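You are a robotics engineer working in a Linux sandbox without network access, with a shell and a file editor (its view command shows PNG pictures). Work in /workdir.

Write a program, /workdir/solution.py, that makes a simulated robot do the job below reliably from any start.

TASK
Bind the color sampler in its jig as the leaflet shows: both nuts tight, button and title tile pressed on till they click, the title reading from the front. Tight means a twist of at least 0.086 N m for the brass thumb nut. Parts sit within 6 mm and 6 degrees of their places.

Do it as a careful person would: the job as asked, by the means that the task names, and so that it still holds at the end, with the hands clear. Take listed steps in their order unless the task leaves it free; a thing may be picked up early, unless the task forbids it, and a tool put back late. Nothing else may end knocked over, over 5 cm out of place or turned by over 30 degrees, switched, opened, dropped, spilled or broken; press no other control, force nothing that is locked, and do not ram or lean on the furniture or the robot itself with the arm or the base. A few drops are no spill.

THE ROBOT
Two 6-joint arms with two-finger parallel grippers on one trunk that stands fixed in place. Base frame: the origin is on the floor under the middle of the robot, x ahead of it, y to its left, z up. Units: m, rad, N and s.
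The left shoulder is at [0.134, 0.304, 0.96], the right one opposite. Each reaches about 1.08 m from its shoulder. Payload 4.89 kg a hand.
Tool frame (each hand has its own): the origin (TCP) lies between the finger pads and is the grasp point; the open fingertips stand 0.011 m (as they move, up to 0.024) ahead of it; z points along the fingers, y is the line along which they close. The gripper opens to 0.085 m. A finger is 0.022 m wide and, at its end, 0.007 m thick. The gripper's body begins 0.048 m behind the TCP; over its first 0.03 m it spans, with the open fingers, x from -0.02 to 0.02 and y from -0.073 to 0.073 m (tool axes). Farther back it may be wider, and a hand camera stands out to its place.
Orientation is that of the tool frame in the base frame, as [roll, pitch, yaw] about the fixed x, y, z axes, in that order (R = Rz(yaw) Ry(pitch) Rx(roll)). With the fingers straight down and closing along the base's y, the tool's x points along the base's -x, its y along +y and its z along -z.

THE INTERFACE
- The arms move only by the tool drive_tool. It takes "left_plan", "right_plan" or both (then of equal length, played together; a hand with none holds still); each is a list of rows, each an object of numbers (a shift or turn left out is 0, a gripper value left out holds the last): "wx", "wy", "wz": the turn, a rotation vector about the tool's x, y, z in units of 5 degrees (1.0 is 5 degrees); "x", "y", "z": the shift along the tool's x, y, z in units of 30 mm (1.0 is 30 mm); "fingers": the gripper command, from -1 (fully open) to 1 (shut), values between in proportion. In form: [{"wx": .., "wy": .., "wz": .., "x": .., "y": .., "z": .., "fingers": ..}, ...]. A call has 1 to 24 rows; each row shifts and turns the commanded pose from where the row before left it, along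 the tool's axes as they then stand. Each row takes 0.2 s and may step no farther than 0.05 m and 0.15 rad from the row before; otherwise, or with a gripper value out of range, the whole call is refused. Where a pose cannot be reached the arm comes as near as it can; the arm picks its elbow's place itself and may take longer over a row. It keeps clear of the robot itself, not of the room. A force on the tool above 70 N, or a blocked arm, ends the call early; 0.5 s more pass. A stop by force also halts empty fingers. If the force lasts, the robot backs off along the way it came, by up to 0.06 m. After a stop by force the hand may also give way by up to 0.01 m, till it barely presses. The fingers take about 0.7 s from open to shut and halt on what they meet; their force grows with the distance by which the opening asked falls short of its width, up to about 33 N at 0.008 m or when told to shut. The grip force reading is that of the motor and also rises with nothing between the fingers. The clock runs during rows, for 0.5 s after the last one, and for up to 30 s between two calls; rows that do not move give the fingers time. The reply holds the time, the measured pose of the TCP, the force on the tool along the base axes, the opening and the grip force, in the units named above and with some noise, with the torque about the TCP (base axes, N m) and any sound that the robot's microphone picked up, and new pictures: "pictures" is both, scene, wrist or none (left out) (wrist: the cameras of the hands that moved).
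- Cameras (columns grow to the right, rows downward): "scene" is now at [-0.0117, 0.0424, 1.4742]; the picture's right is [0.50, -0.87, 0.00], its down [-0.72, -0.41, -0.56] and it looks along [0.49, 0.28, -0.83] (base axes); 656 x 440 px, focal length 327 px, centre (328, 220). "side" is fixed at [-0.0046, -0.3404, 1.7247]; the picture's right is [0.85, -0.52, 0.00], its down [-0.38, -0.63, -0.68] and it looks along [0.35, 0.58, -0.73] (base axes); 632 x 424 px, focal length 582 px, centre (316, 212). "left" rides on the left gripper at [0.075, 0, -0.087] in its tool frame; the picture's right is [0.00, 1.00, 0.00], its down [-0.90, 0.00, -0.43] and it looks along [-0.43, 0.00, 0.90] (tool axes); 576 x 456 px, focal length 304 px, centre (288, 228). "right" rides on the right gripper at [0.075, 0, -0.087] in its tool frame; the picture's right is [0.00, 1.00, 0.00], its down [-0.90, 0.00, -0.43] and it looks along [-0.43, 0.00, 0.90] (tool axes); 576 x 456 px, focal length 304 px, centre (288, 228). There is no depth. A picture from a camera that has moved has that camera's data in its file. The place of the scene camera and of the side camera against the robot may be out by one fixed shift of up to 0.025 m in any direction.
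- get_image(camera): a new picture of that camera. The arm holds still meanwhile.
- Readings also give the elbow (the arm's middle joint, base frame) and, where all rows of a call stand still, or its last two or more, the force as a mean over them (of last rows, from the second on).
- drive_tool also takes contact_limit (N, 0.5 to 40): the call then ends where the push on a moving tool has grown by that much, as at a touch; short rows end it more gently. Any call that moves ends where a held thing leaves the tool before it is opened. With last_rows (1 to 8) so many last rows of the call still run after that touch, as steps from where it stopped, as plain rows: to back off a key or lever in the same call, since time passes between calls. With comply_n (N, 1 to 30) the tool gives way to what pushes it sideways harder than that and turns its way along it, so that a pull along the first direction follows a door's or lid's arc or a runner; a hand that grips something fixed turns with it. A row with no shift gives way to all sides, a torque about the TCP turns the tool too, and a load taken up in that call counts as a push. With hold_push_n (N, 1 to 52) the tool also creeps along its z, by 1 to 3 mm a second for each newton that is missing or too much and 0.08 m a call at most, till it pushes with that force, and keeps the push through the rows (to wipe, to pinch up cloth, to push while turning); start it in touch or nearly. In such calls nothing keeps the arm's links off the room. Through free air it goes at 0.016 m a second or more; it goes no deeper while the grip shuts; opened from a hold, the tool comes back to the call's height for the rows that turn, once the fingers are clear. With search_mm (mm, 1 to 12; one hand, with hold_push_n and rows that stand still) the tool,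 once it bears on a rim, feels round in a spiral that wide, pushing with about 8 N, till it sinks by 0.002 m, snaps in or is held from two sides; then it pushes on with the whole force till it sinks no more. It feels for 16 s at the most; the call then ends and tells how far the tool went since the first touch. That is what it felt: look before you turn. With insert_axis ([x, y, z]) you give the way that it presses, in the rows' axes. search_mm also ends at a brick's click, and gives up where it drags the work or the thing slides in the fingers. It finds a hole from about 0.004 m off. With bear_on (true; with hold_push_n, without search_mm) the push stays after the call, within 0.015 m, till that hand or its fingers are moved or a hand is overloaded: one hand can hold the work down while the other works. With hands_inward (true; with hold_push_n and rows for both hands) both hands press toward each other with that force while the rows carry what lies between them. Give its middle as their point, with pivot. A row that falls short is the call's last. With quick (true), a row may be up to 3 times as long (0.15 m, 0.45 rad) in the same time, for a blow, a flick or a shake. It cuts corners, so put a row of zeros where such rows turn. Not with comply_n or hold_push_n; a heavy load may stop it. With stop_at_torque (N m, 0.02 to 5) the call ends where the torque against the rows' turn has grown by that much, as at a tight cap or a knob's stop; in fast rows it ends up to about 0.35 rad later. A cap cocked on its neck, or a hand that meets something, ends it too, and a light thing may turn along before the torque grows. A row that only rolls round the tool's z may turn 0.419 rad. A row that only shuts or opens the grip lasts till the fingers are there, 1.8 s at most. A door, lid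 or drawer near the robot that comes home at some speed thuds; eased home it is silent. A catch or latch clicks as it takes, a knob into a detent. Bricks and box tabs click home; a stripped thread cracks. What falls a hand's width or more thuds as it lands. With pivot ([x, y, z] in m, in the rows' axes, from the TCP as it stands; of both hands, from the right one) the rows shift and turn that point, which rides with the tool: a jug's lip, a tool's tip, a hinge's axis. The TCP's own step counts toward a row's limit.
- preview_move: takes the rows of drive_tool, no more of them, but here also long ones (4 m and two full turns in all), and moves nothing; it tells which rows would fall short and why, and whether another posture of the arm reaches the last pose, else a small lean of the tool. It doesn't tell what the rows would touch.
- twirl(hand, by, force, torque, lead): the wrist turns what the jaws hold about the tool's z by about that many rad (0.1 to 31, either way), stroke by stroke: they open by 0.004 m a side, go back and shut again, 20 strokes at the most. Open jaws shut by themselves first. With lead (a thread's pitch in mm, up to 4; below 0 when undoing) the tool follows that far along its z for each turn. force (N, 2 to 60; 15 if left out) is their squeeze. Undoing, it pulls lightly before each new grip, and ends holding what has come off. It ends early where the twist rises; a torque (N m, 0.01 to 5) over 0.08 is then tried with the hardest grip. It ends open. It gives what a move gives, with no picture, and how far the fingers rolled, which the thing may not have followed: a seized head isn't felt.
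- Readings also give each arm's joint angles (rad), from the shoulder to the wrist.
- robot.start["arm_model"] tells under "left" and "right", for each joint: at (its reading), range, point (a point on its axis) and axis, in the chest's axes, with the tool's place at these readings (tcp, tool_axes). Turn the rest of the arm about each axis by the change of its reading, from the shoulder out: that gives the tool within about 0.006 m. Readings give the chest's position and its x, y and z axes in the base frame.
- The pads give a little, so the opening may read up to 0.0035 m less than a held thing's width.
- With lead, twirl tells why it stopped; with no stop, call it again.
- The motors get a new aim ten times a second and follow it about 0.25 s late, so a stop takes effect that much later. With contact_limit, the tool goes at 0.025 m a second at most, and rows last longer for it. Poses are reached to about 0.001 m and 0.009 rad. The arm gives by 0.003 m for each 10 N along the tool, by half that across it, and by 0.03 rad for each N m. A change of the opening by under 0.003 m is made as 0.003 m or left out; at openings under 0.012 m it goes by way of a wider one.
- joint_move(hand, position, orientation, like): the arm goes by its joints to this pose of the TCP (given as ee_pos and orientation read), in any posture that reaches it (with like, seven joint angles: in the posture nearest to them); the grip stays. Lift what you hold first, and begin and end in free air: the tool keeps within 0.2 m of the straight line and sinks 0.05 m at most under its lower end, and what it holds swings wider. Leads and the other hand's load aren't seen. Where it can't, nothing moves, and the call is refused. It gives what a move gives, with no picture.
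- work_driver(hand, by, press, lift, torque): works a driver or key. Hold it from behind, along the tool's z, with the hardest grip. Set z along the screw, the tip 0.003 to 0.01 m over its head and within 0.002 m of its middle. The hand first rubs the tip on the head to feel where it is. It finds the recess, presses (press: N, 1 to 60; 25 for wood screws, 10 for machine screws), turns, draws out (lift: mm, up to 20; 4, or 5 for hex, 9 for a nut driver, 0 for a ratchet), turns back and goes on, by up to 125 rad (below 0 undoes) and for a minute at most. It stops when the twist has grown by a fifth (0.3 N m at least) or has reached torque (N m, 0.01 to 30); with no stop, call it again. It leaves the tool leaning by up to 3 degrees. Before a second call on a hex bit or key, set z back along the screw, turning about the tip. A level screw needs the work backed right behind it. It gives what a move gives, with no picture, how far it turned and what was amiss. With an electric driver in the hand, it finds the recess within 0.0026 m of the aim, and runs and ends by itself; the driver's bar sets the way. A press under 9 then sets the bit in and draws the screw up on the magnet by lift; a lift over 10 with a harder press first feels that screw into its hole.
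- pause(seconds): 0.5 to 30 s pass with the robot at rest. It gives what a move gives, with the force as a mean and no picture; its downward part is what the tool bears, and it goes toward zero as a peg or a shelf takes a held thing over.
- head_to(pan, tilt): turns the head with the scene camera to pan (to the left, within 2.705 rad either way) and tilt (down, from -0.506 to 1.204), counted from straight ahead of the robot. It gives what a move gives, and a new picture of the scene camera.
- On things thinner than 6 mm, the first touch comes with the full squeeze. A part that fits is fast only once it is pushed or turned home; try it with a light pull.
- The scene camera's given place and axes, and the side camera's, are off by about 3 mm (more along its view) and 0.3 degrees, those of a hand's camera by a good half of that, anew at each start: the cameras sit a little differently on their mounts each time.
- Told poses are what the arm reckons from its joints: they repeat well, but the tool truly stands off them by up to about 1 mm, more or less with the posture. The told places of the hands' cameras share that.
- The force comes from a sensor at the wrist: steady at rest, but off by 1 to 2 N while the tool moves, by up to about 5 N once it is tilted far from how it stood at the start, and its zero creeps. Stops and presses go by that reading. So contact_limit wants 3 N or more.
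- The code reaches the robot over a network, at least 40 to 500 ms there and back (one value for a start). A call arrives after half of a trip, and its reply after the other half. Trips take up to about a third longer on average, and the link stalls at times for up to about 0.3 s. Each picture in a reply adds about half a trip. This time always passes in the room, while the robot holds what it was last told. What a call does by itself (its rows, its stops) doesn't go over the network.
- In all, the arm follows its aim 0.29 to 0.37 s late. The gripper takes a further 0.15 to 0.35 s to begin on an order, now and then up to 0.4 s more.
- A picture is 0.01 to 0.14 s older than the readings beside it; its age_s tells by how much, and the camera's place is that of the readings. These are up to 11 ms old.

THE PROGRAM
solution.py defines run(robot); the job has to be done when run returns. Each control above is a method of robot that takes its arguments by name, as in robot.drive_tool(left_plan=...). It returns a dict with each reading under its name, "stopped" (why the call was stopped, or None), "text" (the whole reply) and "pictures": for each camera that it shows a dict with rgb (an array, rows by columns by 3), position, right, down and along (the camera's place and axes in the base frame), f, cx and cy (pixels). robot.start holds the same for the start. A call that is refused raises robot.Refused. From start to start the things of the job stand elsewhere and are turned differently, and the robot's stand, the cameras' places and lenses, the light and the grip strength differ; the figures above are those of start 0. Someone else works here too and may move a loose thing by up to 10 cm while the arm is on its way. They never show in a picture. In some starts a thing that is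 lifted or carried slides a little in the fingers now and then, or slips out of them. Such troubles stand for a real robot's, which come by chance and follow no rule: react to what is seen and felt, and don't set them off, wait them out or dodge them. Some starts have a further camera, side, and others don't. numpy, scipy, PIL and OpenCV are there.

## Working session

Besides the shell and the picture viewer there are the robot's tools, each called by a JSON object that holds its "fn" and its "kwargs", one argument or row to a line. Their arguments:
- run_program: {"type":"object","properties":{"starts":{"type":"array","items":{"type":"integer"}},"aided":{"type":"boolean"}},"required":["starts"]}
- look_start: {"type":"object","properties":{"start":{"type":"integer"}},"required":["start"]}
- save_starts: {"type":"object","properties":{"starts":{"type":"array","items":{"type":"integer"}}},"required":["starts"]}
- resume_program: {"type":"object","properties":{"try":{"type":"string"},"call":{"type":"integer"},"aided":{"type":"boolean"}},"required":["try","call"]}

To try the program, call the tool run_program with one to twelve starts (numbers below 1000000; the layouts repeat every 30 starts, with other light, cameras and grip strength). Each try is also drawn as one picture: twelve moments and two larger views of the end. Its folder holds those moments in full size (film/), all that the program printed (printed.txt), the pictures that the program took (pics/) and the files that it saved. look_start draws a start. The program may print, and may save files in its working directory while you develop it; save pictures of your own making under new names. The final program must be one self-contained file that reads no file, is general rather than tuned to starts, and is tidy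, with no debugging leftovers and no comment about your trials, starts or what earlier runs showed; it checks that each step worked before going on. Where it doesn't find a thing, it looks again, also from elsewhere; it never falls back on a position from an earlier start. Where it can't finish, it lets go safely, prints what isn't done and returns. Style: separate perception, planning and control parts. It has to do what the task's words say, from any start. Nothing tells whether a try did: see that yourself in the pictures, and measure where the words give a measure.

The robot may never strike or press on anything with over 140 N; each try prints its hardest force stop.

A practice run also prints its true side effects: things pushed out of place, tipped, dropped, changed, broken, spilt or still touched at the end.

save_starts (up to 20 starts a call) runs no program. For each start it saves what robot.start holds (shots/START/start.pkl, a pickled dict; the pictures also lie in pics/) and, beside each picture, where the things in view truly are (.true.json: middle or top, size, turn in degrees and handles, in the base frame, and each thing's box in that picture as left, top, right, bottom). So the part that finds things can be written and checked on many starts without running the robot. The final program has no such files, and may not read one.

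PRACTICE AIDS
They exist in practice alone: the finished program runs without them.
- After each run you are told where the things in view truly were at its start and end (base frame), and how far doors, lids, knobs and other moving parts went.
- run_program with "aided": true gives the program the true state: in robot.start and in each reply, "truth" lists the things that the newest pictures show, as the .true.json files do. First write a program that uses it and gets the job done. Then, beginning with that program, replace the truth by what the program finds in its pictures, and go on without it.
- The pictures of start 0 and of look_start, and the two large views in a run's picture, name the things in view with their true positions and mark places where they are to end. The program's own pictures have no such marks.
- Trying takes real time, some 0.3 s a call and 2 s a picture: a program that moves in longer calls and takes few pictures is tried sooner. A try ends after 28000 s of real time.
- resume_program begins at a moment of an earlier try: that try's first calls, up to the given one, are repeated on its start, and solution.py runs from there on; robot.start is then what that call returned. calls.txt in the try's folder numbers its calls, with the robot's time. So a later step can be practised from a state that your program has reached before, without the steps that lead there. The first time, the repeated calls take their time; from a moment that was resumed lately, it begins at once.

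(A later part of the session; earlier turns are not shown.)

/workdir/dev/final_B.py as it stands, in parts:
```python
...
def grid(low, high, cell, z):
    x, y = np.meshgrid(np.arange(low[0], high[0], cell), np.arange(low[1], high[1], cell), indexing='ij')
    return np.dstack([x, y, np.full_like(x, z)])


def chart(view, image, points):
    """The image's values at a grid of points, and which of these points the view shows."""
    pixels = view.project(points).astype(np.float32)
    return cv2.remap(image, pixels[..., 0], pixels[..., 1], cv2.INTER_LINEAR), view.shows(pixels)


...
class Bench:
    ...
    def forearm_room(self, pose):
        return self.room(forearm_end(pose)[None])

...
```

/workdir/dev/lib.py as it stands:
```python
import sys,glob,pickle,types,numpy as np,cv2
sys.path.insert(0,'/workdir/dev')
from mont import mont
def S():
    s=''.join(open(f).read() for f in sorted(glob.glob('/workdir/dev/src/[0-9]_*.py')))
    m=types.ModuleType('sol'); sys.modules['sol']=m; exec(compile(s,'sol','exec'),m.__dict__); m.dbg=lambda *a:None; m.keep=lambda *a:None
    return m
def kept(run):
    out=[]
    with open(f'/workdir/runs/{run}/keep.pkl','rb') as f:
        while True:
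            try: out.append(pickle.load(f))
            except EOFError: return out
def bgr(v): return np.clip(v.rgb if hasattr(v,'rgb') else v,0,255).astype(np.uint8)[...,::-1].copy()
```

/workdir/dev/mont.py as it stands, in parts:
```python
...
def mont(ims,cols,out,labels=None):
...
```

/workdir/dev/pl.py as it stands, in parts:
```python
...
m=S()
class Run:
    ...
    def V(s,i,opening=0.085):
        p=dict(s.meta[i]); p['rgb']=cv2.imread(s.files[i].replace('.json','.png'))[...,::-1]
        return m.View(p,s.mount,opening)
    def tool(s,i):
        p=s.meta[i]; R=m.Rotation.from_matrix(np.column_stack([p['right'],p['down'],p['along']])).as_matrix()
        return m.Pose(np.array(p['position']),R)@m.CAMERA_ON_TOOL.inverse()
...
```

{"fn": "run_program", "kwargs": {
  "starts": [186,192,208,197,190,194,185,207,196,180,201,203]
}}

```text
start 186: the program ran to its end; ended at 1390 s after 580 calls; force stops 0; side effects: none; picture: runs/035_start186/film.png
truly, at the start (base frame, m): blue painted leaf middle [0.465, 0.586, 0.757], turned -88.0 degrees; cream spacer strip middle [0.36, 0.425, 0.755], turned -90.0 degrees; green painted leaf middle [0.323, 0.043, 0.757], turned -91.0 degrees; cream spacer strip middle [0.356, 0.364, 0.755], turned -96.0 degrees; yellow painted leaf middle [0.362, 0.606, 0.757], turned -86.0 degrees; cream spacer strip middle [0.36, 0.315, 0.755], turned -90.0 degrees; orange painted leaf middle [0.45, 0.019, 0.757], turned -87.0 degrees; cream spacer strip middle [0.359, 0.247, 0.755], turned -86.0 degrees; red painted leaf middle [0.545, 0.6, 0.757], turned -90.0 degrees; cream spacer strip middle [0.363, 0.205, 0.755], turned -90.0 degrees; black front cover middle [0.545, 0.03, 0.758], turned -90.0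 degrees; brass thumb nut middle [0.564, 0.366, 0.745], turned -57.0 degrees; brass thumb nut middle [0.491, 0.455, 0.745], turned -115.0 degrees; title tile middle [0.451, 0.156, 0.744], turned 133.0 degrees; teal button middle [0.522, 0.187, 0.745], turned -72.0 degrees; black sample album middle [0.535, -0.373, 1.088], turned -90.0 degrees
truly, at the end (base frame, m): blue painted leaf middle [0.49, 0.316, 0.756], turned -90.0 degrees; cream spacer strip middle [0.49, 0.383, 0.781], turned -90.0 degrees; green painted leaf middle [0.49, 0.316, 0.762], turned -90.0 degrees; cream spacer strip middle [0.491, 0.383, 0.763], turned -90.0 degrees; yellow painted leaf middle [0.49, 0.315, 0.768], turned -90.0 degrees; cream spacer strip middle [0.491, 0.384, 0.757], turned -90.0 degrees; orange painted leaf middle [0.49, 0.315, 0.774], turned -90.0 degrees; cream spacer strip middle [0.49, 0.383, 0.769], turned -90.0 degrees; red painted leaf middle [0.49, 0.315, 0.78], turned -90.0 degrees; cream spacer strip middle [0.49, 0.383, 0.775], turned -90.0 degrees; black front cover middle [0.49, 0.315, 0.787], turned -90.0 degrees; brass thumb nut middle [0.509, 0.383, 0.792], turned -171.0 degrees; brass thumb nut middle [0.471, 0.383, 0.792], turned -165.0 degrees; title tile middle [0.49, 0.315, 0.791], turned -91.0 degrees; teal button middle [0.489, 0.257, 0.792], turned -72.0 degrees; black sample album middle [0.535, -0.373, 1.088], turned -90.0 degrees
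Trying to stack the orange leaf: the orange leaf slipped out of the fingers.
The sampler is bound.

start 192: the program ran to its end; ended at 1461 s after 589 calls; force stops 0; side effects: none; picture: runs/035_start192/film.png
truly, at the start (base frame, m): blue painted leaf middle [0.504, 0.6, 0.757], turned -83.0 degrees; cream spacer strip middle [0.358, 0.425, 0.755], turned -86.0 degrees; green painted leaf middle [0.344, 0.017, 0.757], turned -92.0 degrees; cream spacer strip middle [0.359, 0.372, 0.755], turned -88.0 degrees; yellow painted leaf middle [0.345, 0.618, 0.757], turned -101.0 degrees; cream spacer strip middle [0.356, 0.31, 0.755], turned -85.0 degrees; orange painted leaf middle [0.439, 0.012, 0.757], turned -91.0 degrees; cream spacer strip middle [0.359, 0.253, 0.755], turned -82.0 degrees; red painted leaf middle [0.6, 0.614, 0.753], turned -96.0 degrees; cream spacer strip middle [0.365, 0.204, 0.755], turned -93.0 degrees; black front cover middle [0.545, 0.03, 0.758], turned -90.0 degrees; brass thumb nut middle [0.42, 0.514, 0.745], turned -169.0 degrees; brass thumb nut middle [0.529, 0.459, 0.745], turned -72.0 degrees; title tile middle [0.442, 0.136, 0.744], turned -85.0 degrees; teal button middle [0.496, 0.185, 0.745], turned -60.0 degrees; green sample album middle [0.539, -0.329, 1.122], turned -90.0 degrees
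truly, at the end (base frame, m): blue painted leaf middle [0.49, 0.314, 0.756], turned -90.0 degrees; cream spacer strip middle [0.49, 0.383, 0.775], turned -90.0 degrees; green painted leaf middle [0.49, 0.314, 0.762], turned -90.0 degrees; cream spacer strip middle [0.491, 0.382, 0.763], turned -90.0 degrees; yellow painted leaf middle [0.49, 0.315, 0.768], turned -90.0 degrees; cream spacer strip middle [0.49, 0.382, 0.757], turned -90.0 degrees; orange painted leaf middle [0.49, 0.314, 0.774], turned -90.0 degrees; cream spacer strip middle [0.491, 0.382, 0.769], turned -90.0 degrees; red painted leaf middle [0.49, 0.314, 0.78], turned -90.0 degrees; cream spacer strip middle [0.49, 0.382, 0.781], turned -90.0 degrees; black front cover middle [0.49, 0.315, 0.787], turned -90.0 degrees; brass thumb nut middle [0.471, 0.383, 0.792], turned 147.0 degrees; brass thumb nut middle [0.509, 0.383, 0.792], turned -100.0 degrees; title tile middle [0.49, 0.315, 0.791], turned -90.0 degrees; teal button middle [0.491, 0.257, 0.792], turned -60.0 degrees; green sample album middle [0.539, -0.329, 1.122], turned -90.0 degrees
Trying to screw on the second nut: the nut slipped out of the fingers.
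The sampler is bound.

start 208: the program ran to its end; ended at 1434 s after 598 calls; force stops 0; side effects: none; picture: runs/035_start208/film.png
truly, at the start (base frame, m): blue painted leaf middle [0.468, 0.605, 0.757], turned -93.0 degrees; cream spacer strip middle [0.356, 0.439, 0.755], turned -84.0 degrees; green painted leaf middle [0.349, 0.026, 0.757], turned -87.0 degrees; cream spacer strip middle [0.363, 0.376, 0.755], turned -95.0 degrees; yellow painted leaf middle [0.337, 0.599, 0.757], turned -97.0 degrees; cream spacer strip middle [0.354, 0.305, 0.755], turned -91.0 degrees; orange painted leaf middle [0.442, 0.029, 0.757], turned -97.0 degrees; cream spacer strip middle [0.354, 0.258, 0.755], turned -94.0 degrees; red painted leaf middle [0.593, 0.623, 0.755], turned -83.0 degrees; cream spacer strip middle [0.355, 0.194, 0.755], turned -84.0 degrees; black front cover middle [0.545, 0.03, 0.758], turned -90.0 degrees; brass thumb nut middle [0.439, 0.493, 0.745], turned -118.0 degrees; brass thumb nut middle [0.577, 0.397, 0.745], turned 63.0 degrees; title tile middle [0.452, 0.173, 0.744], turned 32.0 degrees; teal button middle [0.541, 0.176, 0.745], turned -111.0 degrees; black sample album middle [0.535, -0.373, 1.088], turned -90.0 degrees
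truly, at the end (base frame, m): blue painted leaf middle [0.491, 0.315, 0.756], turned -89.0 degrees; cream spacer strip middle [0.49, 0.383, 0.775], turned -89.0 degrees; green painted leaf middle [0.491, 0.314, 0.762], turned -90.0 degrees; cream spacer strip middle [0.49, 0.382, 0.757], turned -90.0 degrees; yellow painted leaf middle [0.491, 0.315, 0.768], turned -89.0 degrees; cream spacer strip middle [0.49, 0.383, 0.763], turned -89.0 degrees; orange painted leaf middle [0.491, 0.315, 0.774], turned -89.0 degrees; cream spacer strip middle [0.49, 0.382, 0.769], turned -89.0 degrees; red painted leaf middle [0.491, 0.315, 0.78], turned -89.0 degrees; cream spacer strip middle [0.49, 0.382, 0.781], turned -89.0 degrees; black front cover middle [0.492, 0.314, 0.787], turned -89.0 degrees; brass thumb nut middle [0.509, 0.383, 0.792], turned -134.0 degrees; brass thumb nut middle [0.471, 0.383, 0.792], turned -42.0 degrees; title tile middle [0.492, 0.314, 0.791], turned -89.0 degrees; teal button middle [0.493, 0.256, 0.792], turned -110.0 degrees; black sample album middle [0.535, -0.373, 1.088], turned -90.0 degrees
Trying to press on the title tile: the title tile slipped out of the fingers.
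The sampler is bound.

start 197: the program ran to its end; ended at 1434 s after 539 calls; force stops 0; side effects: none; picture: runs/035_start197/film.png
truly, at the start (base frame, m): blue painted leaf middle [0.463, 0.553, 0.757], turned -90.0 degrees; cream spacer strip middle [0.355, 0.376, 0.755], turned -94.0 degrees; green painted leaf middle [0.323, 0.0, 0.756], turned -90.0 degrees; cream spacer strip middle [0.361, 0.314, 0.755], turned -101.0 degrees; yellow painted leaf middle [0.337, 0.563, 0.757], turned -79.0 degrees; cream spacer strip middle [0.36, 0.265, 0.755], turned -90.0 degrees; orange painted leaf middle [0.444, -0.031, 0.757], turned -103.0 degrees; cream spacer strip middle [0.356, 0.203, 0.755], turned -90.0 degrees; red painted leaf middle [0.559, 0.56, 0.757], turned -89.0 degrees; cream spacer strip middle [0.36, 0.155, 0.755], turned -90.0 degrees; black front cover middle [0.545, -0.02, 0.758], turned -90.0 degrees; brass thumb nut middle [0.411, 0.445, 0.745], turned -146.0 degrees; brass thumb nut middle [0.565, 0.372, 0.745], turned -86.0 degrees; title tile middle [0.441, 0.123, 0.744], turned -90.0 degrees; teal button middle [0.547, 0.102, 0.745], turned -101.0 degrees; black sample album middle [0.535, -0.423, 1.088], turned -90.0 degrees
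truly, at the end (base frame, m): blue painted leaf middle [0.491, 0.264, 0.756], turned -89.0 degrees; cream spacer strip middle [0.49, 0.332, 0.775], turned -89.0 degrees; green painted leaf middle [0.491, 0.264, 0.762], turned -89.0 degrees; cream spacer strip middle [0.49, 0.332, 0.757], turned -89.0 degrees; yellow painted leaf middle [0.491, 0.264, 0.768], turned -89.0 degrees; cream spacer strip middle [0.49, 0.333, 0.769], turned -89.0 degrees; orange painted leaf middle [0.491, 0.264, 0.774], turned -90.0 degrees; cream spacer strip middle [0.491, 0.332, 0.763], turned -89.0 degrees; red painted leaf middle [0.492, 0.264, 0.78], turned -89.0 degrees; cream spacer strip middle [0.49, 0.333, 0.781], turned -89.0 degrees; black front cover middle [0.492, 0.265, 0.787], turned -89.0 degrees; brass thumb nut middle [0.509, 0.333, 0.792], turned -174.0 degrees; brass thumb nut middle [0.471, 0.333, 0.792], turned 129.0 degrees; title tile middle [0.492, 0.265, 0.791], turned -89.0 degrees; teal button middle [0.493, 0.207, 0.792], turned -100.0 degrees; black sample album middle [0.535, -0.423, 1.088], turned -90.0 degrees
The sampler is bound.

start 190: the program ran to its end; ended at 1671 s after 564 calls; force stops 0; side effects: none; picture: runs/035_start190/film.png
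truly, at the start (base frame, m): blue painted leaf middle [0.477, 0.602, 0.757], turned -83.0 degrees; cream spacer strip middle [0.359, 0.434, 0.755], turned -93.0 degrees; green painted leaf middle [0.332, 0.012, 0.757], turned -84.0 degrees; cream spacer strip middle [0.358, 0.367, 0.755], turned -89.0 degrees; yellow painted leaf middle [0.352, 0.603, 0.757], turned -85.0 degrees; cream spacer strip middle [0.362, 0.326, 0.755], turned -87.0 degrees; orange painted leaf middle [0.434, 0.013, 0.757], turned -91.0 degrees; cream spacer strip middle [0.367, 0.251, 0.755], turned -92.0 degrees; red painted leaf middle [0.602, 0.63, 0.754], turned -72.0 degrees; cream spacer strip middle [0.36, 0.205, 0.755], turned -90.0 degrees; black front cover middle [0.545, 0.03, 0.758], turned -90.0 degrees; brass thumb nut middle [0.389, 0.474, 0.745], turned -109.0 degrees; brass thumb nut middle [0.419, 0.433, 0.745], turned -85.0 degrees; title tile middle [0.407, 0.144, 0.744], turned -60.0 degrees; teal button middle [0.473, 0.145, 0.745], turned -84.0 degrees; black sample album middle [0.535, -0.373, 1.088], turned -90.0 degrees
truly, at the end (base frame, m): blue painted leaf middle [0.491, 0.315, 0.756], turned -89.0 degrees; cream spacer strip middle [0.49, 0.382, 0.781], turned -90.0 degrees; green painted leaf middle [0.49, 0.315, 0.762], turned -90.0 degrees; cream spacer strip middle [0.49, 0.382, 0.769], turned -90.0 degrees; yellow painted leaf middle [0.49, 0.314, 0.768], turned -90.0 degrees; cream spacer strip middle [0.49, 0.383, 0.763], turned -90.0 degrees; orange painted leaf middle [0.491, 0.315, 0.774], turned -90.0 degrees; cream spacer strip middle [0.49, 0.383, 0.757], turned -89.0 degrees; red painted leaf middle [0.49, 0.314, 0.78], turned -90.0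 degrees; cream spacer strip middle [0.49, 0.382, 0.775], turned -90.0 degrees; black front cover middle [0.491, 0.315, 0.787], turned -90.0 degrees; brass thumb nut middle [0.509, 0.383, 0.792], turned -145.0 degrees; brass thumb nut middle [0.471, 0.383, 0.792], turned -153.0 degrees; title tile middle [0.491, 0.315, 0.791], turned -90.0 degrees; teal button middle [0.491, 0.257, 0.792], turned -84.0 degrees; black sample album middle [0.535, -0.373, 1.088], turned -90.0 degrees
The sampler is bound.

start 194: the program ran to its end; ended at 1393 s after 544 calls; force stops 0; side effects: none; picture: runs/035_start194/film.png
truly, at the start (base frame, m): blue painted leaf middle [0.46, 0.603, 0.757], turned -85.0 degrees; cream spacer strip middle [0.356, 0.427, 0.755], turned -85.0 degrees; green painted leaf middle [0.358, 0.035, 0.757], turned -85.0 degrees; cream spacer strip middle [0.362, 0.377, 0.755], turned -90.0 degrees; yellow painted leaf middle [0.363, 0.606, 0.757], turned -88.0 degrees; cream spacer strip middle [0.356, 0.313, 0.755], turned -86.0 degrees; orange painted leaf middle [0.449, 0.019, 0.757], turned -88.0 degrees; cream spacer strip middle [0.356, 0.257, 0.755], turned -88.0 degrees; red painted leaf middle [0.587, 0.623, 0.757], turned -81.0 degrees; cream spacer strip middle [0.364, 0.197, 0.755], turned -96.0 degrees; black front cover middle [0.545, 0.03, 0.758], turned -90.0 degrees; brass thumb nut middle [0.454, 0.457, 0.745], turned 20.0 degrees; brass thumb nut middle [0.56, 0.333, 0.745], turned -97.0 degrees; title tile middle [0.431, 0.156, 0.744], turned -103.0 degrees; teal button middle [0.575, 0.176, 0.745], turned -93.0 degrees; green sample album middle [0.539, -0.329, 1.122], turned -90.0 degrees
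truly, at the end (base frame, m): blue painted leaf middle [0.49, 0.314, 0.756], turned -90.0 degrees; cream spacer strip middle [0.491, 0.383, 0.775], turned -90.0 degrees; green painted leaf middle [0.49, 0.314, 0.762], turned -90.0 degrees; cream spacer strip middle [0.491, 0.383, 0.757], turned -90.0 degrees; yellow painted leaf middle [0.49, 0.315, 0.768], turned -90.0 degrees; cream spacer strip middle [0.491, 0.382, 0.769], turned -90.0 degrees; orange painted leaf middle [0.49, 0.314, 0.774], turned -90.0 degrees; cream spacer strip middle [0.49, 0.383, 0.763], turned -90.0 degrees; red painted leaf middle [0.49, 0.315, 0.78], turned -90.0 degrees; cream spacer strip middle [0.491, 0.382, 0.781], turned -91.0 degrees; black front cover middle [0.49, 0.314, 0.787], turned -90.0 degrees; brass thumb nut middle [0.471, 0.383, 0.792], turned 0.0 degrees; brass thumb nut middle [0.509, 0.383, 0.792], turned 168.0 degrees; title tile middle [0.49, 0.314, 0.791], turned -90.0 degrees; teal button middle [0.49, 0.256, 0.792], turned -168.0 degrees; green sample album middle [0.539, -0.329, 1.122], turned -90.0 degrees
The sampler is bound.

start 185: the program ran to its end; ended at 1436 s after 606 calls; force stops 0; side effects: none; picture: runs/035_start185/film.png
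truly, at the start (base frame, m): blue painted leaf middle [0.429, 0.615, 0.757], turned -88.0 degrees; cream spacer strip middle [0.36, 0.425, 0.755], turned -90.0 degrees; green painted leaf middle [0.346, 0.029, 0.757], turned -91.0 degrees; cream spacer strip middle [0.356, 0.368, 0.755], turned -93.0 degrees; yellow painted leaf middle [0.322, 0.577, 0.756], turned -88.0 degrees; cream spacer strip middle [0.356, 0.312, 0.755], turned -93.0 degrees; orange painted leaf middle [0.438, 0.011, 0.757], turned -97.0 degrees; cream spacer strip middle [0.36, 0.257, 0.755], turned -100.0 degrees; red painted leaf middle [0.545, 0.6, 0.757], turned -90.0 degrees; cream spacer strip middle [0.357, 0.197, 0.755], turned -86.0 degrees; black front cover middle [0.545, 0.03, 0.758], turned -90.0 degrees; brass thumb nut middle [0.41, 0.472, 0.745], turned -108.0 degrees; brass thumb nut middle [0.482, 0.46, 0.745], turned -121.0 degrees; title tile middle [0.43, 0.14, 0.744], turned -55.0 degrees; teal button middle [0.563, 0.277, 0.745], turned -100.0 degrees; black sample album middle [0.535, -0.373, 1.088], turned -90.0 degrees
truly, at the end (base frame, m): blue painted leaf middle [0.49, 0.314, 0.756], turned -90.0 degrees; cream spacer strip middle [0.49, 0.382, 0.775], turned -90.0 degrees; green painted leaf middle [0.49, 0.314, 0.762], turned -90.0 degrees; cream spacer strip middle [0.49, 0.382, 0.769], turned -90.0 degrees; yellow painted leaf middle [0.49, 0.314, 0.768], turned -90.0 degrees; cream spacer strip middle [0.49, 0.382, 0.763], turned -90.0 degrees; orange painted leaf middle [0.491, 0.314, 0.774], turned -90.0 degrees; cream spacer strip middle [0.491, 0.382, 0.757], turned -90.0 degrees; red painted leaf middle [0.49, 0.314, 0.78], turned -90.0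 degrees; cream spacer strip middle [0.49, 0.382, 0.781], turned -90.0 degrees; black front cover middle [0.491, 0.315, 0.787], turned -90.0 degrees; brass thumb nut middle [0.509, 0.383, 0.792], turned -151.0 degrees; brass thumb nut middle [0.471, 0.383, 0.792], turned -133.0 degrees; title tile middle [0.491, 0.315, 0.791], turned -90.0 degrees; teal button middle [0.491, 0.257, 0.792], turned -174.0 degrees; black sample album middle [0.535, -0.373, 1.088], turned -90.0 degrees
Trying to screw on the first nut: the nut is no longer where it was.
The sampler is bound.

start 207: the program ran to its end; ended at 1561 s after 620 calls; force stops 0; side effects: none; picture: runs/035_start207/film.png
truly, at the start (base frame, m): blue painted leaf middle [0.447, 0.552, 0.757], turned -92.0 degrees; cream spacer strip middle [0.36, 0.375, 0.755], turned -90.0 degrees; green painted leaf middle [0.363, 0.0, 0.757], turned -93.0 degrees; cream spacer strip middle [0.364, 0.325, 0.755], turned -87.0 degrees; yellow painted leaf middle [0.363, 0.542, 0.757], turned -93.0 degrees; cream spacer strip middle [0.357, 0.262, 0.755], turned -86.0 degrees; orange painted leaf middle [0.453, -0.04, 0.757], turned -93.0 degrees; cream spacer strip middle [0.36, 0.21, 0.755], turned -90.0 degrees; red painted leaf middle [0.64, 0.557, 0.743], turned -105.0 degrees; cream spacer strip middle [0.36, 0.155, 0.755], turned -90.0 degrees; black front cover middle [0.545, -0.02, 0.758], turned -90.0 degrees; brass thumb nut middle [0.421, 0.416, 0.745], turned -179.0 degrees; brass thumb nut middle [0.563, 0.385, 0.745], turned -53.0 degrees; title tile middle [0.446, 0.127, 0.744], turned -71.0 degrees; teal button middle [0.517, 0.113, 0.745], turned -56.0 degrees; black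 sample album middle [0.535, -0.423, 1.088], turned -90.0 degrees
truly, at the end (base frame, m): blue painted leaf middle [0.49, 0.264, 0.756], turned -90.0 degrees; cream spacer strip middle [0.491, 0.332, 0.775], turned -90.0 degrees; green painted leaf middle [0.49, 0.265, 0.762], turned -90.0 degrees; cream spacer strip middle [0.49, 0.332, 0.769], turned -89.0 degrees; yellow painted leaf middle [0.49, 0.264, 0.768], turned -90.0 degrees; cream spacer strip middle [0.49, 0.333, 0.763], turned -90.0 degrees; orange painted leaf middle [0.49, 0.264, 0.774], turned -90.0 degrees; cream spacer strip middle [0.49, 0.332, 0.757], turned -90.0 degrees; red painted leaf middle [0.491, 0.265, 0.78], turned -90.0 degrees; cream spacer strip middle [0.49, 0.333, 0.781], turned -90.0 degrees; black front cover middle [0.49, 0.265, 0.787], turned -90.0 degrees; brass thumb nut middle [0.471, 0.333, 0.792], turned 134.0 degrees; brass thumb nut middle [0.509, 0.333, 0.792], turned -144.0 degrees; title tile middle [0.49, 0.265, 0.791], turned -90.0 degrees; teal button middle [0.49, 0.207, 0.792], turned -56.0 degrees; black sample album middle [0.535, -0.423, 1.088], turned -90.0 degrees
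Trying to stack the green leaf: the green leaf slipped out of the fingers.
Trying to screw on the second nut: the nut is no longer where it was.
The sampler is bound.

start 196: the program ran to its end; ended at 1351 s after 566 calls; force stops 0; side effects: none; picture: runs/035_start196/film.png
truly, at the start (base frame, m): blue painted leaf middle [0.462, 0.602, 0.757], turned -87.0 degrees; cream spacer strip middle [0.364, 0.431, 0.755], turned -93.0 degrees; green painted leaf middle [0.347, 0.033, 0.757], turned -105.0 degrees; cream spacer strip middle [0.355, 0.388, 0.755], turned -89.0 degrees; yellow painted leaf middle [0.352, 0.586, 0.757], turned -94.0 degrees; cream spacer strip middle [0.357, 0.316, 0.755], turned -93.0 degrees; orange painted leaf middle [0.459, 0.038, 0.757], turned -93.0 degrees; cream spacer strip middle [0.36, 0.249, 0.755], turned -95.0 degrees; red painted leaf middle [0.643, 0.615, 0.743], turned -97.0 degrees; cream spacer strip middle [0.36, 0.205, 0.755], turned -90.0 degrees; black front cover middle [0.545, 0.03, 0.758], turned -90.0 degrees; brass thumb nut middle [0.531, 0.51, 0.745], turned 121.0 degrees; brass thumb nut middle [0.576, 0.506, 0.745], turned -73.0 degrees; title tile middle [0.437, 0.152, 0.744], turned -69.0 degrees; teal button middle [0.577, 0.145, 0.745], turned -14.0 degrees; green sample album middle [0.539, -0.329, 1.122], turned -90.0 degrees
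truly, at the end (base frame, m): blue painted leaf middle [0.49, 0.314, 0.756], turned -90.0 degrees; cream spacer strip middle [0.49, 0.383, 0.769], turned -90.0 degrees; green painted leaf middle [0.49, 0.315, 0.762], turned -90.0 degrees; cream spacer strip middle [0.49, 0.382, 0.763], turned -90.0 degrees; yellow painted leaf middle [0.49, 0.315, 0.768], turned -90.0 degrees; cream spacer strip middle [0.491, 0.382, 0.775], turned -90.0 degrees; orange painted leaf middle [0.49, 0.314, 0.774], turned -90.0 degrees; cream spacer strip middle [0.49, 0.382, 0.757], turned -90.0 degrees; red painted leaf middle [0.49, 0.314, 0.78], turned -90.0 degrees; cream spacer strip middle [0.49, 0.383, 0.781], turned -90.0 degrees; black front cover middle [0.49, 0.315, 0.787], turned -90.0 degrees; brass thumb nut middle [0.471, 0.383, 0.792], turned 85.0 degrees; brass thumb nut middle [0.509, 0.383, 0.792], turned 169.0 degrees; title tile middle [0.49, 0.315, 0.791], turned -90.0 degrees; teal button middle [0.49, 0.257, 0.792], turned -104.0 degrees; green sample album middle [0.539, -0.329, 1.122], turned -90.0 degrees
The sampler is bound.

start 180: the program ran to its end; ended at 1295 s after 529 calls; force stops 0; side effects: none; picture: runs/035_start180/film.png
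truly, at the start (base frame, m): blue painted leaf middle [0.458, 0.635, 0.757], turned -84.0 degrees; cream spacer strip middle [0.36, 0.475, 0.755], turned -90.0 degrees; green painted leaf middle [0.367, 0.099, 0.757], turned -98.0 degrees; cream spacer strip middle [0.365, 0.428, 0.755], turned -96.0 degrees; yellow painted leaf middle [0.342, 0.669, 0.757], turned -95.0 degrees; cream spacer strip middle [0.359, 0.38, 0.755], turned -101.0 degrees; orange painted leaf middle [0.46, 0.072, 0.757], turned -89.0 degrees; cream spacer strip middle [0.355, 0.328, 0.755], turned -90.0 degrees; red painted leaf middle [0.546, 0.636, 0.757], turned -87.0 degrees; cream spacer strip middle [0.36, 0.244, 0.755], turned -95.0 degrees; black front cover middle [0.545, 0.08, 0.758], turned -90.0 degrees; brass thumb nut middle [0.551, 0.414, 0.745], turned -12.0 degrees; brass thumb nut middle [0.468, 0.484, 0.745], turned -88.0 degrees; title tile middle [0.444, 0.224, 0.744], turned -106.0 degrees; teal button middle [0.563, 0.269, 0.745], turned -103.0 degrees; black sample album middle [0.535, -0.323, 1.088], turned -90.0 degrees
truly, at the end (base frame, m): blue painted leaf middle [0.49, 0.365, 0.756], turned -90.0 degrees; cream spacer strip middle [0.49, 0.432, 0.775], turned -89.0 degrees; green painted leaf middle [0.49, 0.365, 0.762], turned -90.0 degrees; cream spacer strip middle [0.49, 0.433, 0.763], turned -89.0 degrees; yellow painted leaf middle [0.49, 0.364, 0.768], turned -90.0 degrees; cream spacer strip middle [0.49, 0.433, 0.769], turned -89.0 degrees; orange painted leaf middle [0.491, 0.364, 0.774], turned -90.0 degrees; cream spacer strip middle [0.49, 0.433, 0.757], turned -90.0 degrees; red painted leaf middle [0.491, 0.364, 0.78], turned -89.0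 degrees; cream spacer strip middle [0.49, 0.432, 0.781], turned -89.0 degrees; black front cover middle [0.491, 0.365, 0.787], turned -89.0 degrees; brass thumb nut middle [0.509, 0.433, 0.792], turned -153.0 degrees; brass thumb nut middle [0.471, 0.433, 0.792], turned -131.0 degrees; title tile middle [0.491, 0.365, 0.791], turned -90.0 degrees; teal button middle [0.491, 0.307, 0.792], turned -177.0 degrees; black sample album middle [0.535, -0.323, 1.088], turned -90.0 degrees
The sampler is bound.

start 201: the program ran to its end; ended at 1321 s after 549 calls; force stops 0; side effects: none; picture: runs/035_start201/film.png
truly, at the start (base frame, m): blue painted leaf middle [0.456, 0.595, 0.757], turned -90.0 degrees; cream spacer strip middle [0.36, 0.425, 0.755], turned -90.0 degrees; green painted leaf middle [0.347, 0.039, 0.757], turned -85.0 degrees; cream spacer strip middle [0.36, 0.375, 0.755], turned -98.0 degrees; yellow painted leaf middle [0.336, 0.588, 0.757], turned -85.0 degrees; cream spacer strip middle [0.353, 0.31, 0.755], turned -90.0 degrees; orange painted leaf middle [0.442, 0.024, 0.757], turned -96.0 degrees; cream spacer strip middle [0.36, 0.26, 0.755], turned -90.0 degrees; red painted leaf middle [0.545, 0.6, 0.757], turned -90.0 degrees; cream spacer strip middle [0.354, 0.195, 0.755], turned -90.0 degrees; black front cover middle [0.545, 0.03, 0.758], turned -90.0 degrees; brass thumb nut middle [0.422, 0.459, 0.745], turned -92.0 degrees; brass thumb nut middle [0.496, 0.473, 0.745], turned -118.0 degrees; title tile middle [0.45, 0.166, 0.744], turned -81.0 degrees; teal button middle [0.505, 0.152, 0.745], turned -67.0 degrees; black sample album middle [0.535, -0.373, 1.088], turned -90.0 degrees
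truly, at the end (base frame, m): blue painted leaf middle [0.49, 0.314, 0.756], turned -90.0 degrees; cream spacer strip middle [0.491, 0.383, 0.775], turned -90.0 degrees; green painted leaf middle [0.49, 0.314, 0.762], turned -90.0 degrees; cream spacer strip middle [0.491, 0.382, 0.763], turned -90.0 degrees; yellow painted leaf middle [0.491, 0.315, 0.768], turned -90.0 degrees; cream spacer strip middle [0.49, 0.383, 0.769], turned -90.0 degrees; orange painted leaf middle [0.49, 0.315, 0.774], turned -90.0 degrees; cream spacer strip middle [0.49, 0.382, 0.757], turned -90.0 degrees; red painted leaf middle [0.491, 0.314, 0.78], turned -90.0 degrees; cream spacer strip middle [0.49, 0.383, 0.781], turned -90.0 degrees; black front cover middle [0.491, 0.315, 0.787], turned -90.0 degrees; brass thumb nut middle [0.471, 0.383, 0.792], turned -141.0 degrees; brass thumb nut middle [0.509, 0.383, 0.792], turned -154.0 degrees; title tile middle [0.491, 0.315, 0.791], turned -90.0 degrees; teal button middle [0.491, 0.257, 0.792], turned -66.0 degrees; black sample album middle [0.535, -0.373, 1.088], turned -90.0 degrees
The sampler is bound.

start 203: the program ran to its end; ended at 1385 s after 525 calls; force stops 0; side effects: none; picture: runs/035_start203/film.png
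truly, at the start (base frame, m): blue painted leaf middle [0.427, 0.605, 0.757], turned -90.0 degrees; cream spacer strip middle [0.355, 0.423, 0.755], turned -90.0 degrees; green painted leaf middle [0.366, 0.041, 0.757], turned -100.0 degrees; cream spacer strip middle [0.357, 0.38, 0.755], turned -83.0 degrees; yellow painted leaf middle [0.33, 0.581, 0.757], turned -91.0 degrees; cream spacer strip middle [0.358, 0.307, 0.755], turned -93.0 degrees; orange painted leaf middle [0.467, 0.026, 0.757], turned -91.0 degrees; cream spacer strip middle [0.355, 0.261, 0.755], turned -96.0 degrees; red painted leaf middle [0.547, 0.589, 0.757], turned -94.0 degrees; cream spacer strip middle [0.361, 0.193, 0.755], turned -90.0 degrees; black front cover middle [0.545, 0.03, 0.758], turned -90.0 degrees; brass thumb nut middle [0.433, 0.382, 0.745], turned -106.0 degrees; brass thumb nut middle [0.386, 0.483, 0.745], turned -125.0 degrees; title tile middle [0.468, 0.157, 0.744], turned -81.0 degrees; teal button middle [0.524, 0.174, 0.745], turned -171.0 degrees; black sample album middle [0.535, -0.373, 1.088], turned -90.0 degrees
truly, at the end (base frame, m): blue painted leaf middle [0.49, 0.315, 0.756], turned -90.0 degrees; cream spacer strip middle [0.49, 0.383, 0.781], turned -89.0 degrees; green painted leaf middle [0.49, 0.315, 0.762], turned -90.0 degrees; cream spacer strip middle [0.49, 0.383, 0.757], turned -90.0 degrees; yellow painted leaf middle [0.49, 0.315, 0.768], turned -90.0 degrees; cream spacer strip middle [0.49, 0.383, 0.763], turned -90.0 degrees; orange painted leaf middle [0.49, 0.315, 0.774], turned -90.0 degrees; cream spacer strip middle [0.49, 0.383, 0.769], turned -90.0 degrees; red painted leaf middle [0.49, 0.314, 0.78], turned -90.0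 degrees; cream spacer strip middle [0.491, 0.382, 0.775], turned -90.0 degrees; black front cover middle [0.491, 0.315, 0.787], turned -90.0 degrees; brass thumb nut middle [0.471, 0.383, 0.792], turned 136.0 degrees; brass thumb nut middle [0.509, 0.383, 0.792], turned -143.0 degrees; title tile middle [0.491, 0.315, 0.791], turned -90.0 degrees; teal button middle [0.491, 0.257, 0.792], turned -171.0 degrees; black sample album middle [0.535, -0.373, 1.088], turned -90.0 degrees
The sampler is bound.
```

View /workdir/runs/035_start208/film.png

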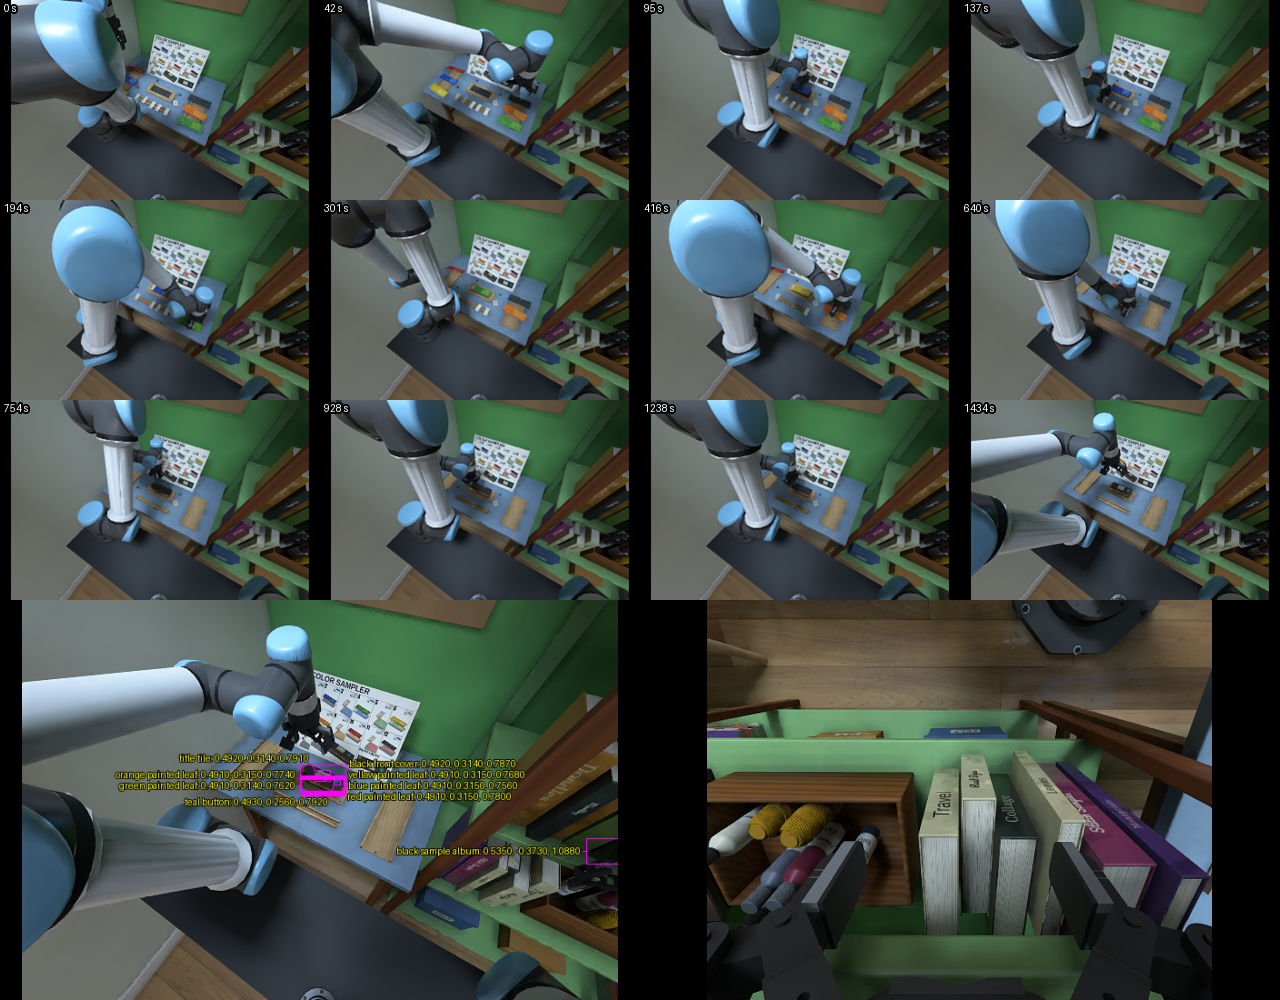

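```bash
cd /workdir/dev; cat > ta.py <<'E'
from pl import *
import os
ims=[];names=[]
for d in sorted(glob.glob('/workdir/runs/035_*')):
    r=Run(os.path.basename(d)); v=r.V(len(r.meta)-1)
    # top-down chart of the finished sampler, as seen from the robot's side (up = ahead, right = the robot's right)
    g=m.grid((r.jig.p[0]-.055,r.jig.p[1]-.11),(r.jig.p[0]+.055,r.jig.p[1]+.11),.0004,.795)[::-1,::-1]
    v2=r.V(len(r.meta)-2)
    a=m.chart(v2,v2.rgb,np.ascontiguousarray(g))[0]
    ims.append(cv2.resize(bgr(a),(550,275))); names.append(d[-3:])
    room=min(r.bench.forearm_room(r.tool(i)) for i in range(len(r.meta)))
    print(d[-3:],'least forearm room at a picture',round(room*1e3,1),'twirls',sum('twirl' in l for l in open(d+'/calls.txt')))
mont(ims,3,'/workdir/dev/o.png',names)
E
python3 ta.py
```

```text
180 least forearm room at a picture 63.6 twirls 7
185 least forearm room at a picture 40.4 twirls 7
186 least forearm room at a picture 39.8 twirls 7
190 least forearm room at a picture 8.1 twirls 7
192 least forearm room at a picture 13.5 twirls 7
194 least forearm room at a picture 18.0 twirls 7
196 least forearm room at a picture 14.6 twirls 7
197 least forearm room at a picture 17.9 twirls 7
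201 least forearm room at a picture 39.9 twirls 7
203 least forearm room at a picture 48.4 twirls 7
207 least forearm room at a picture 9.4 twirls 7
208 least forearm room at a picture 14.6 twirls 7
```

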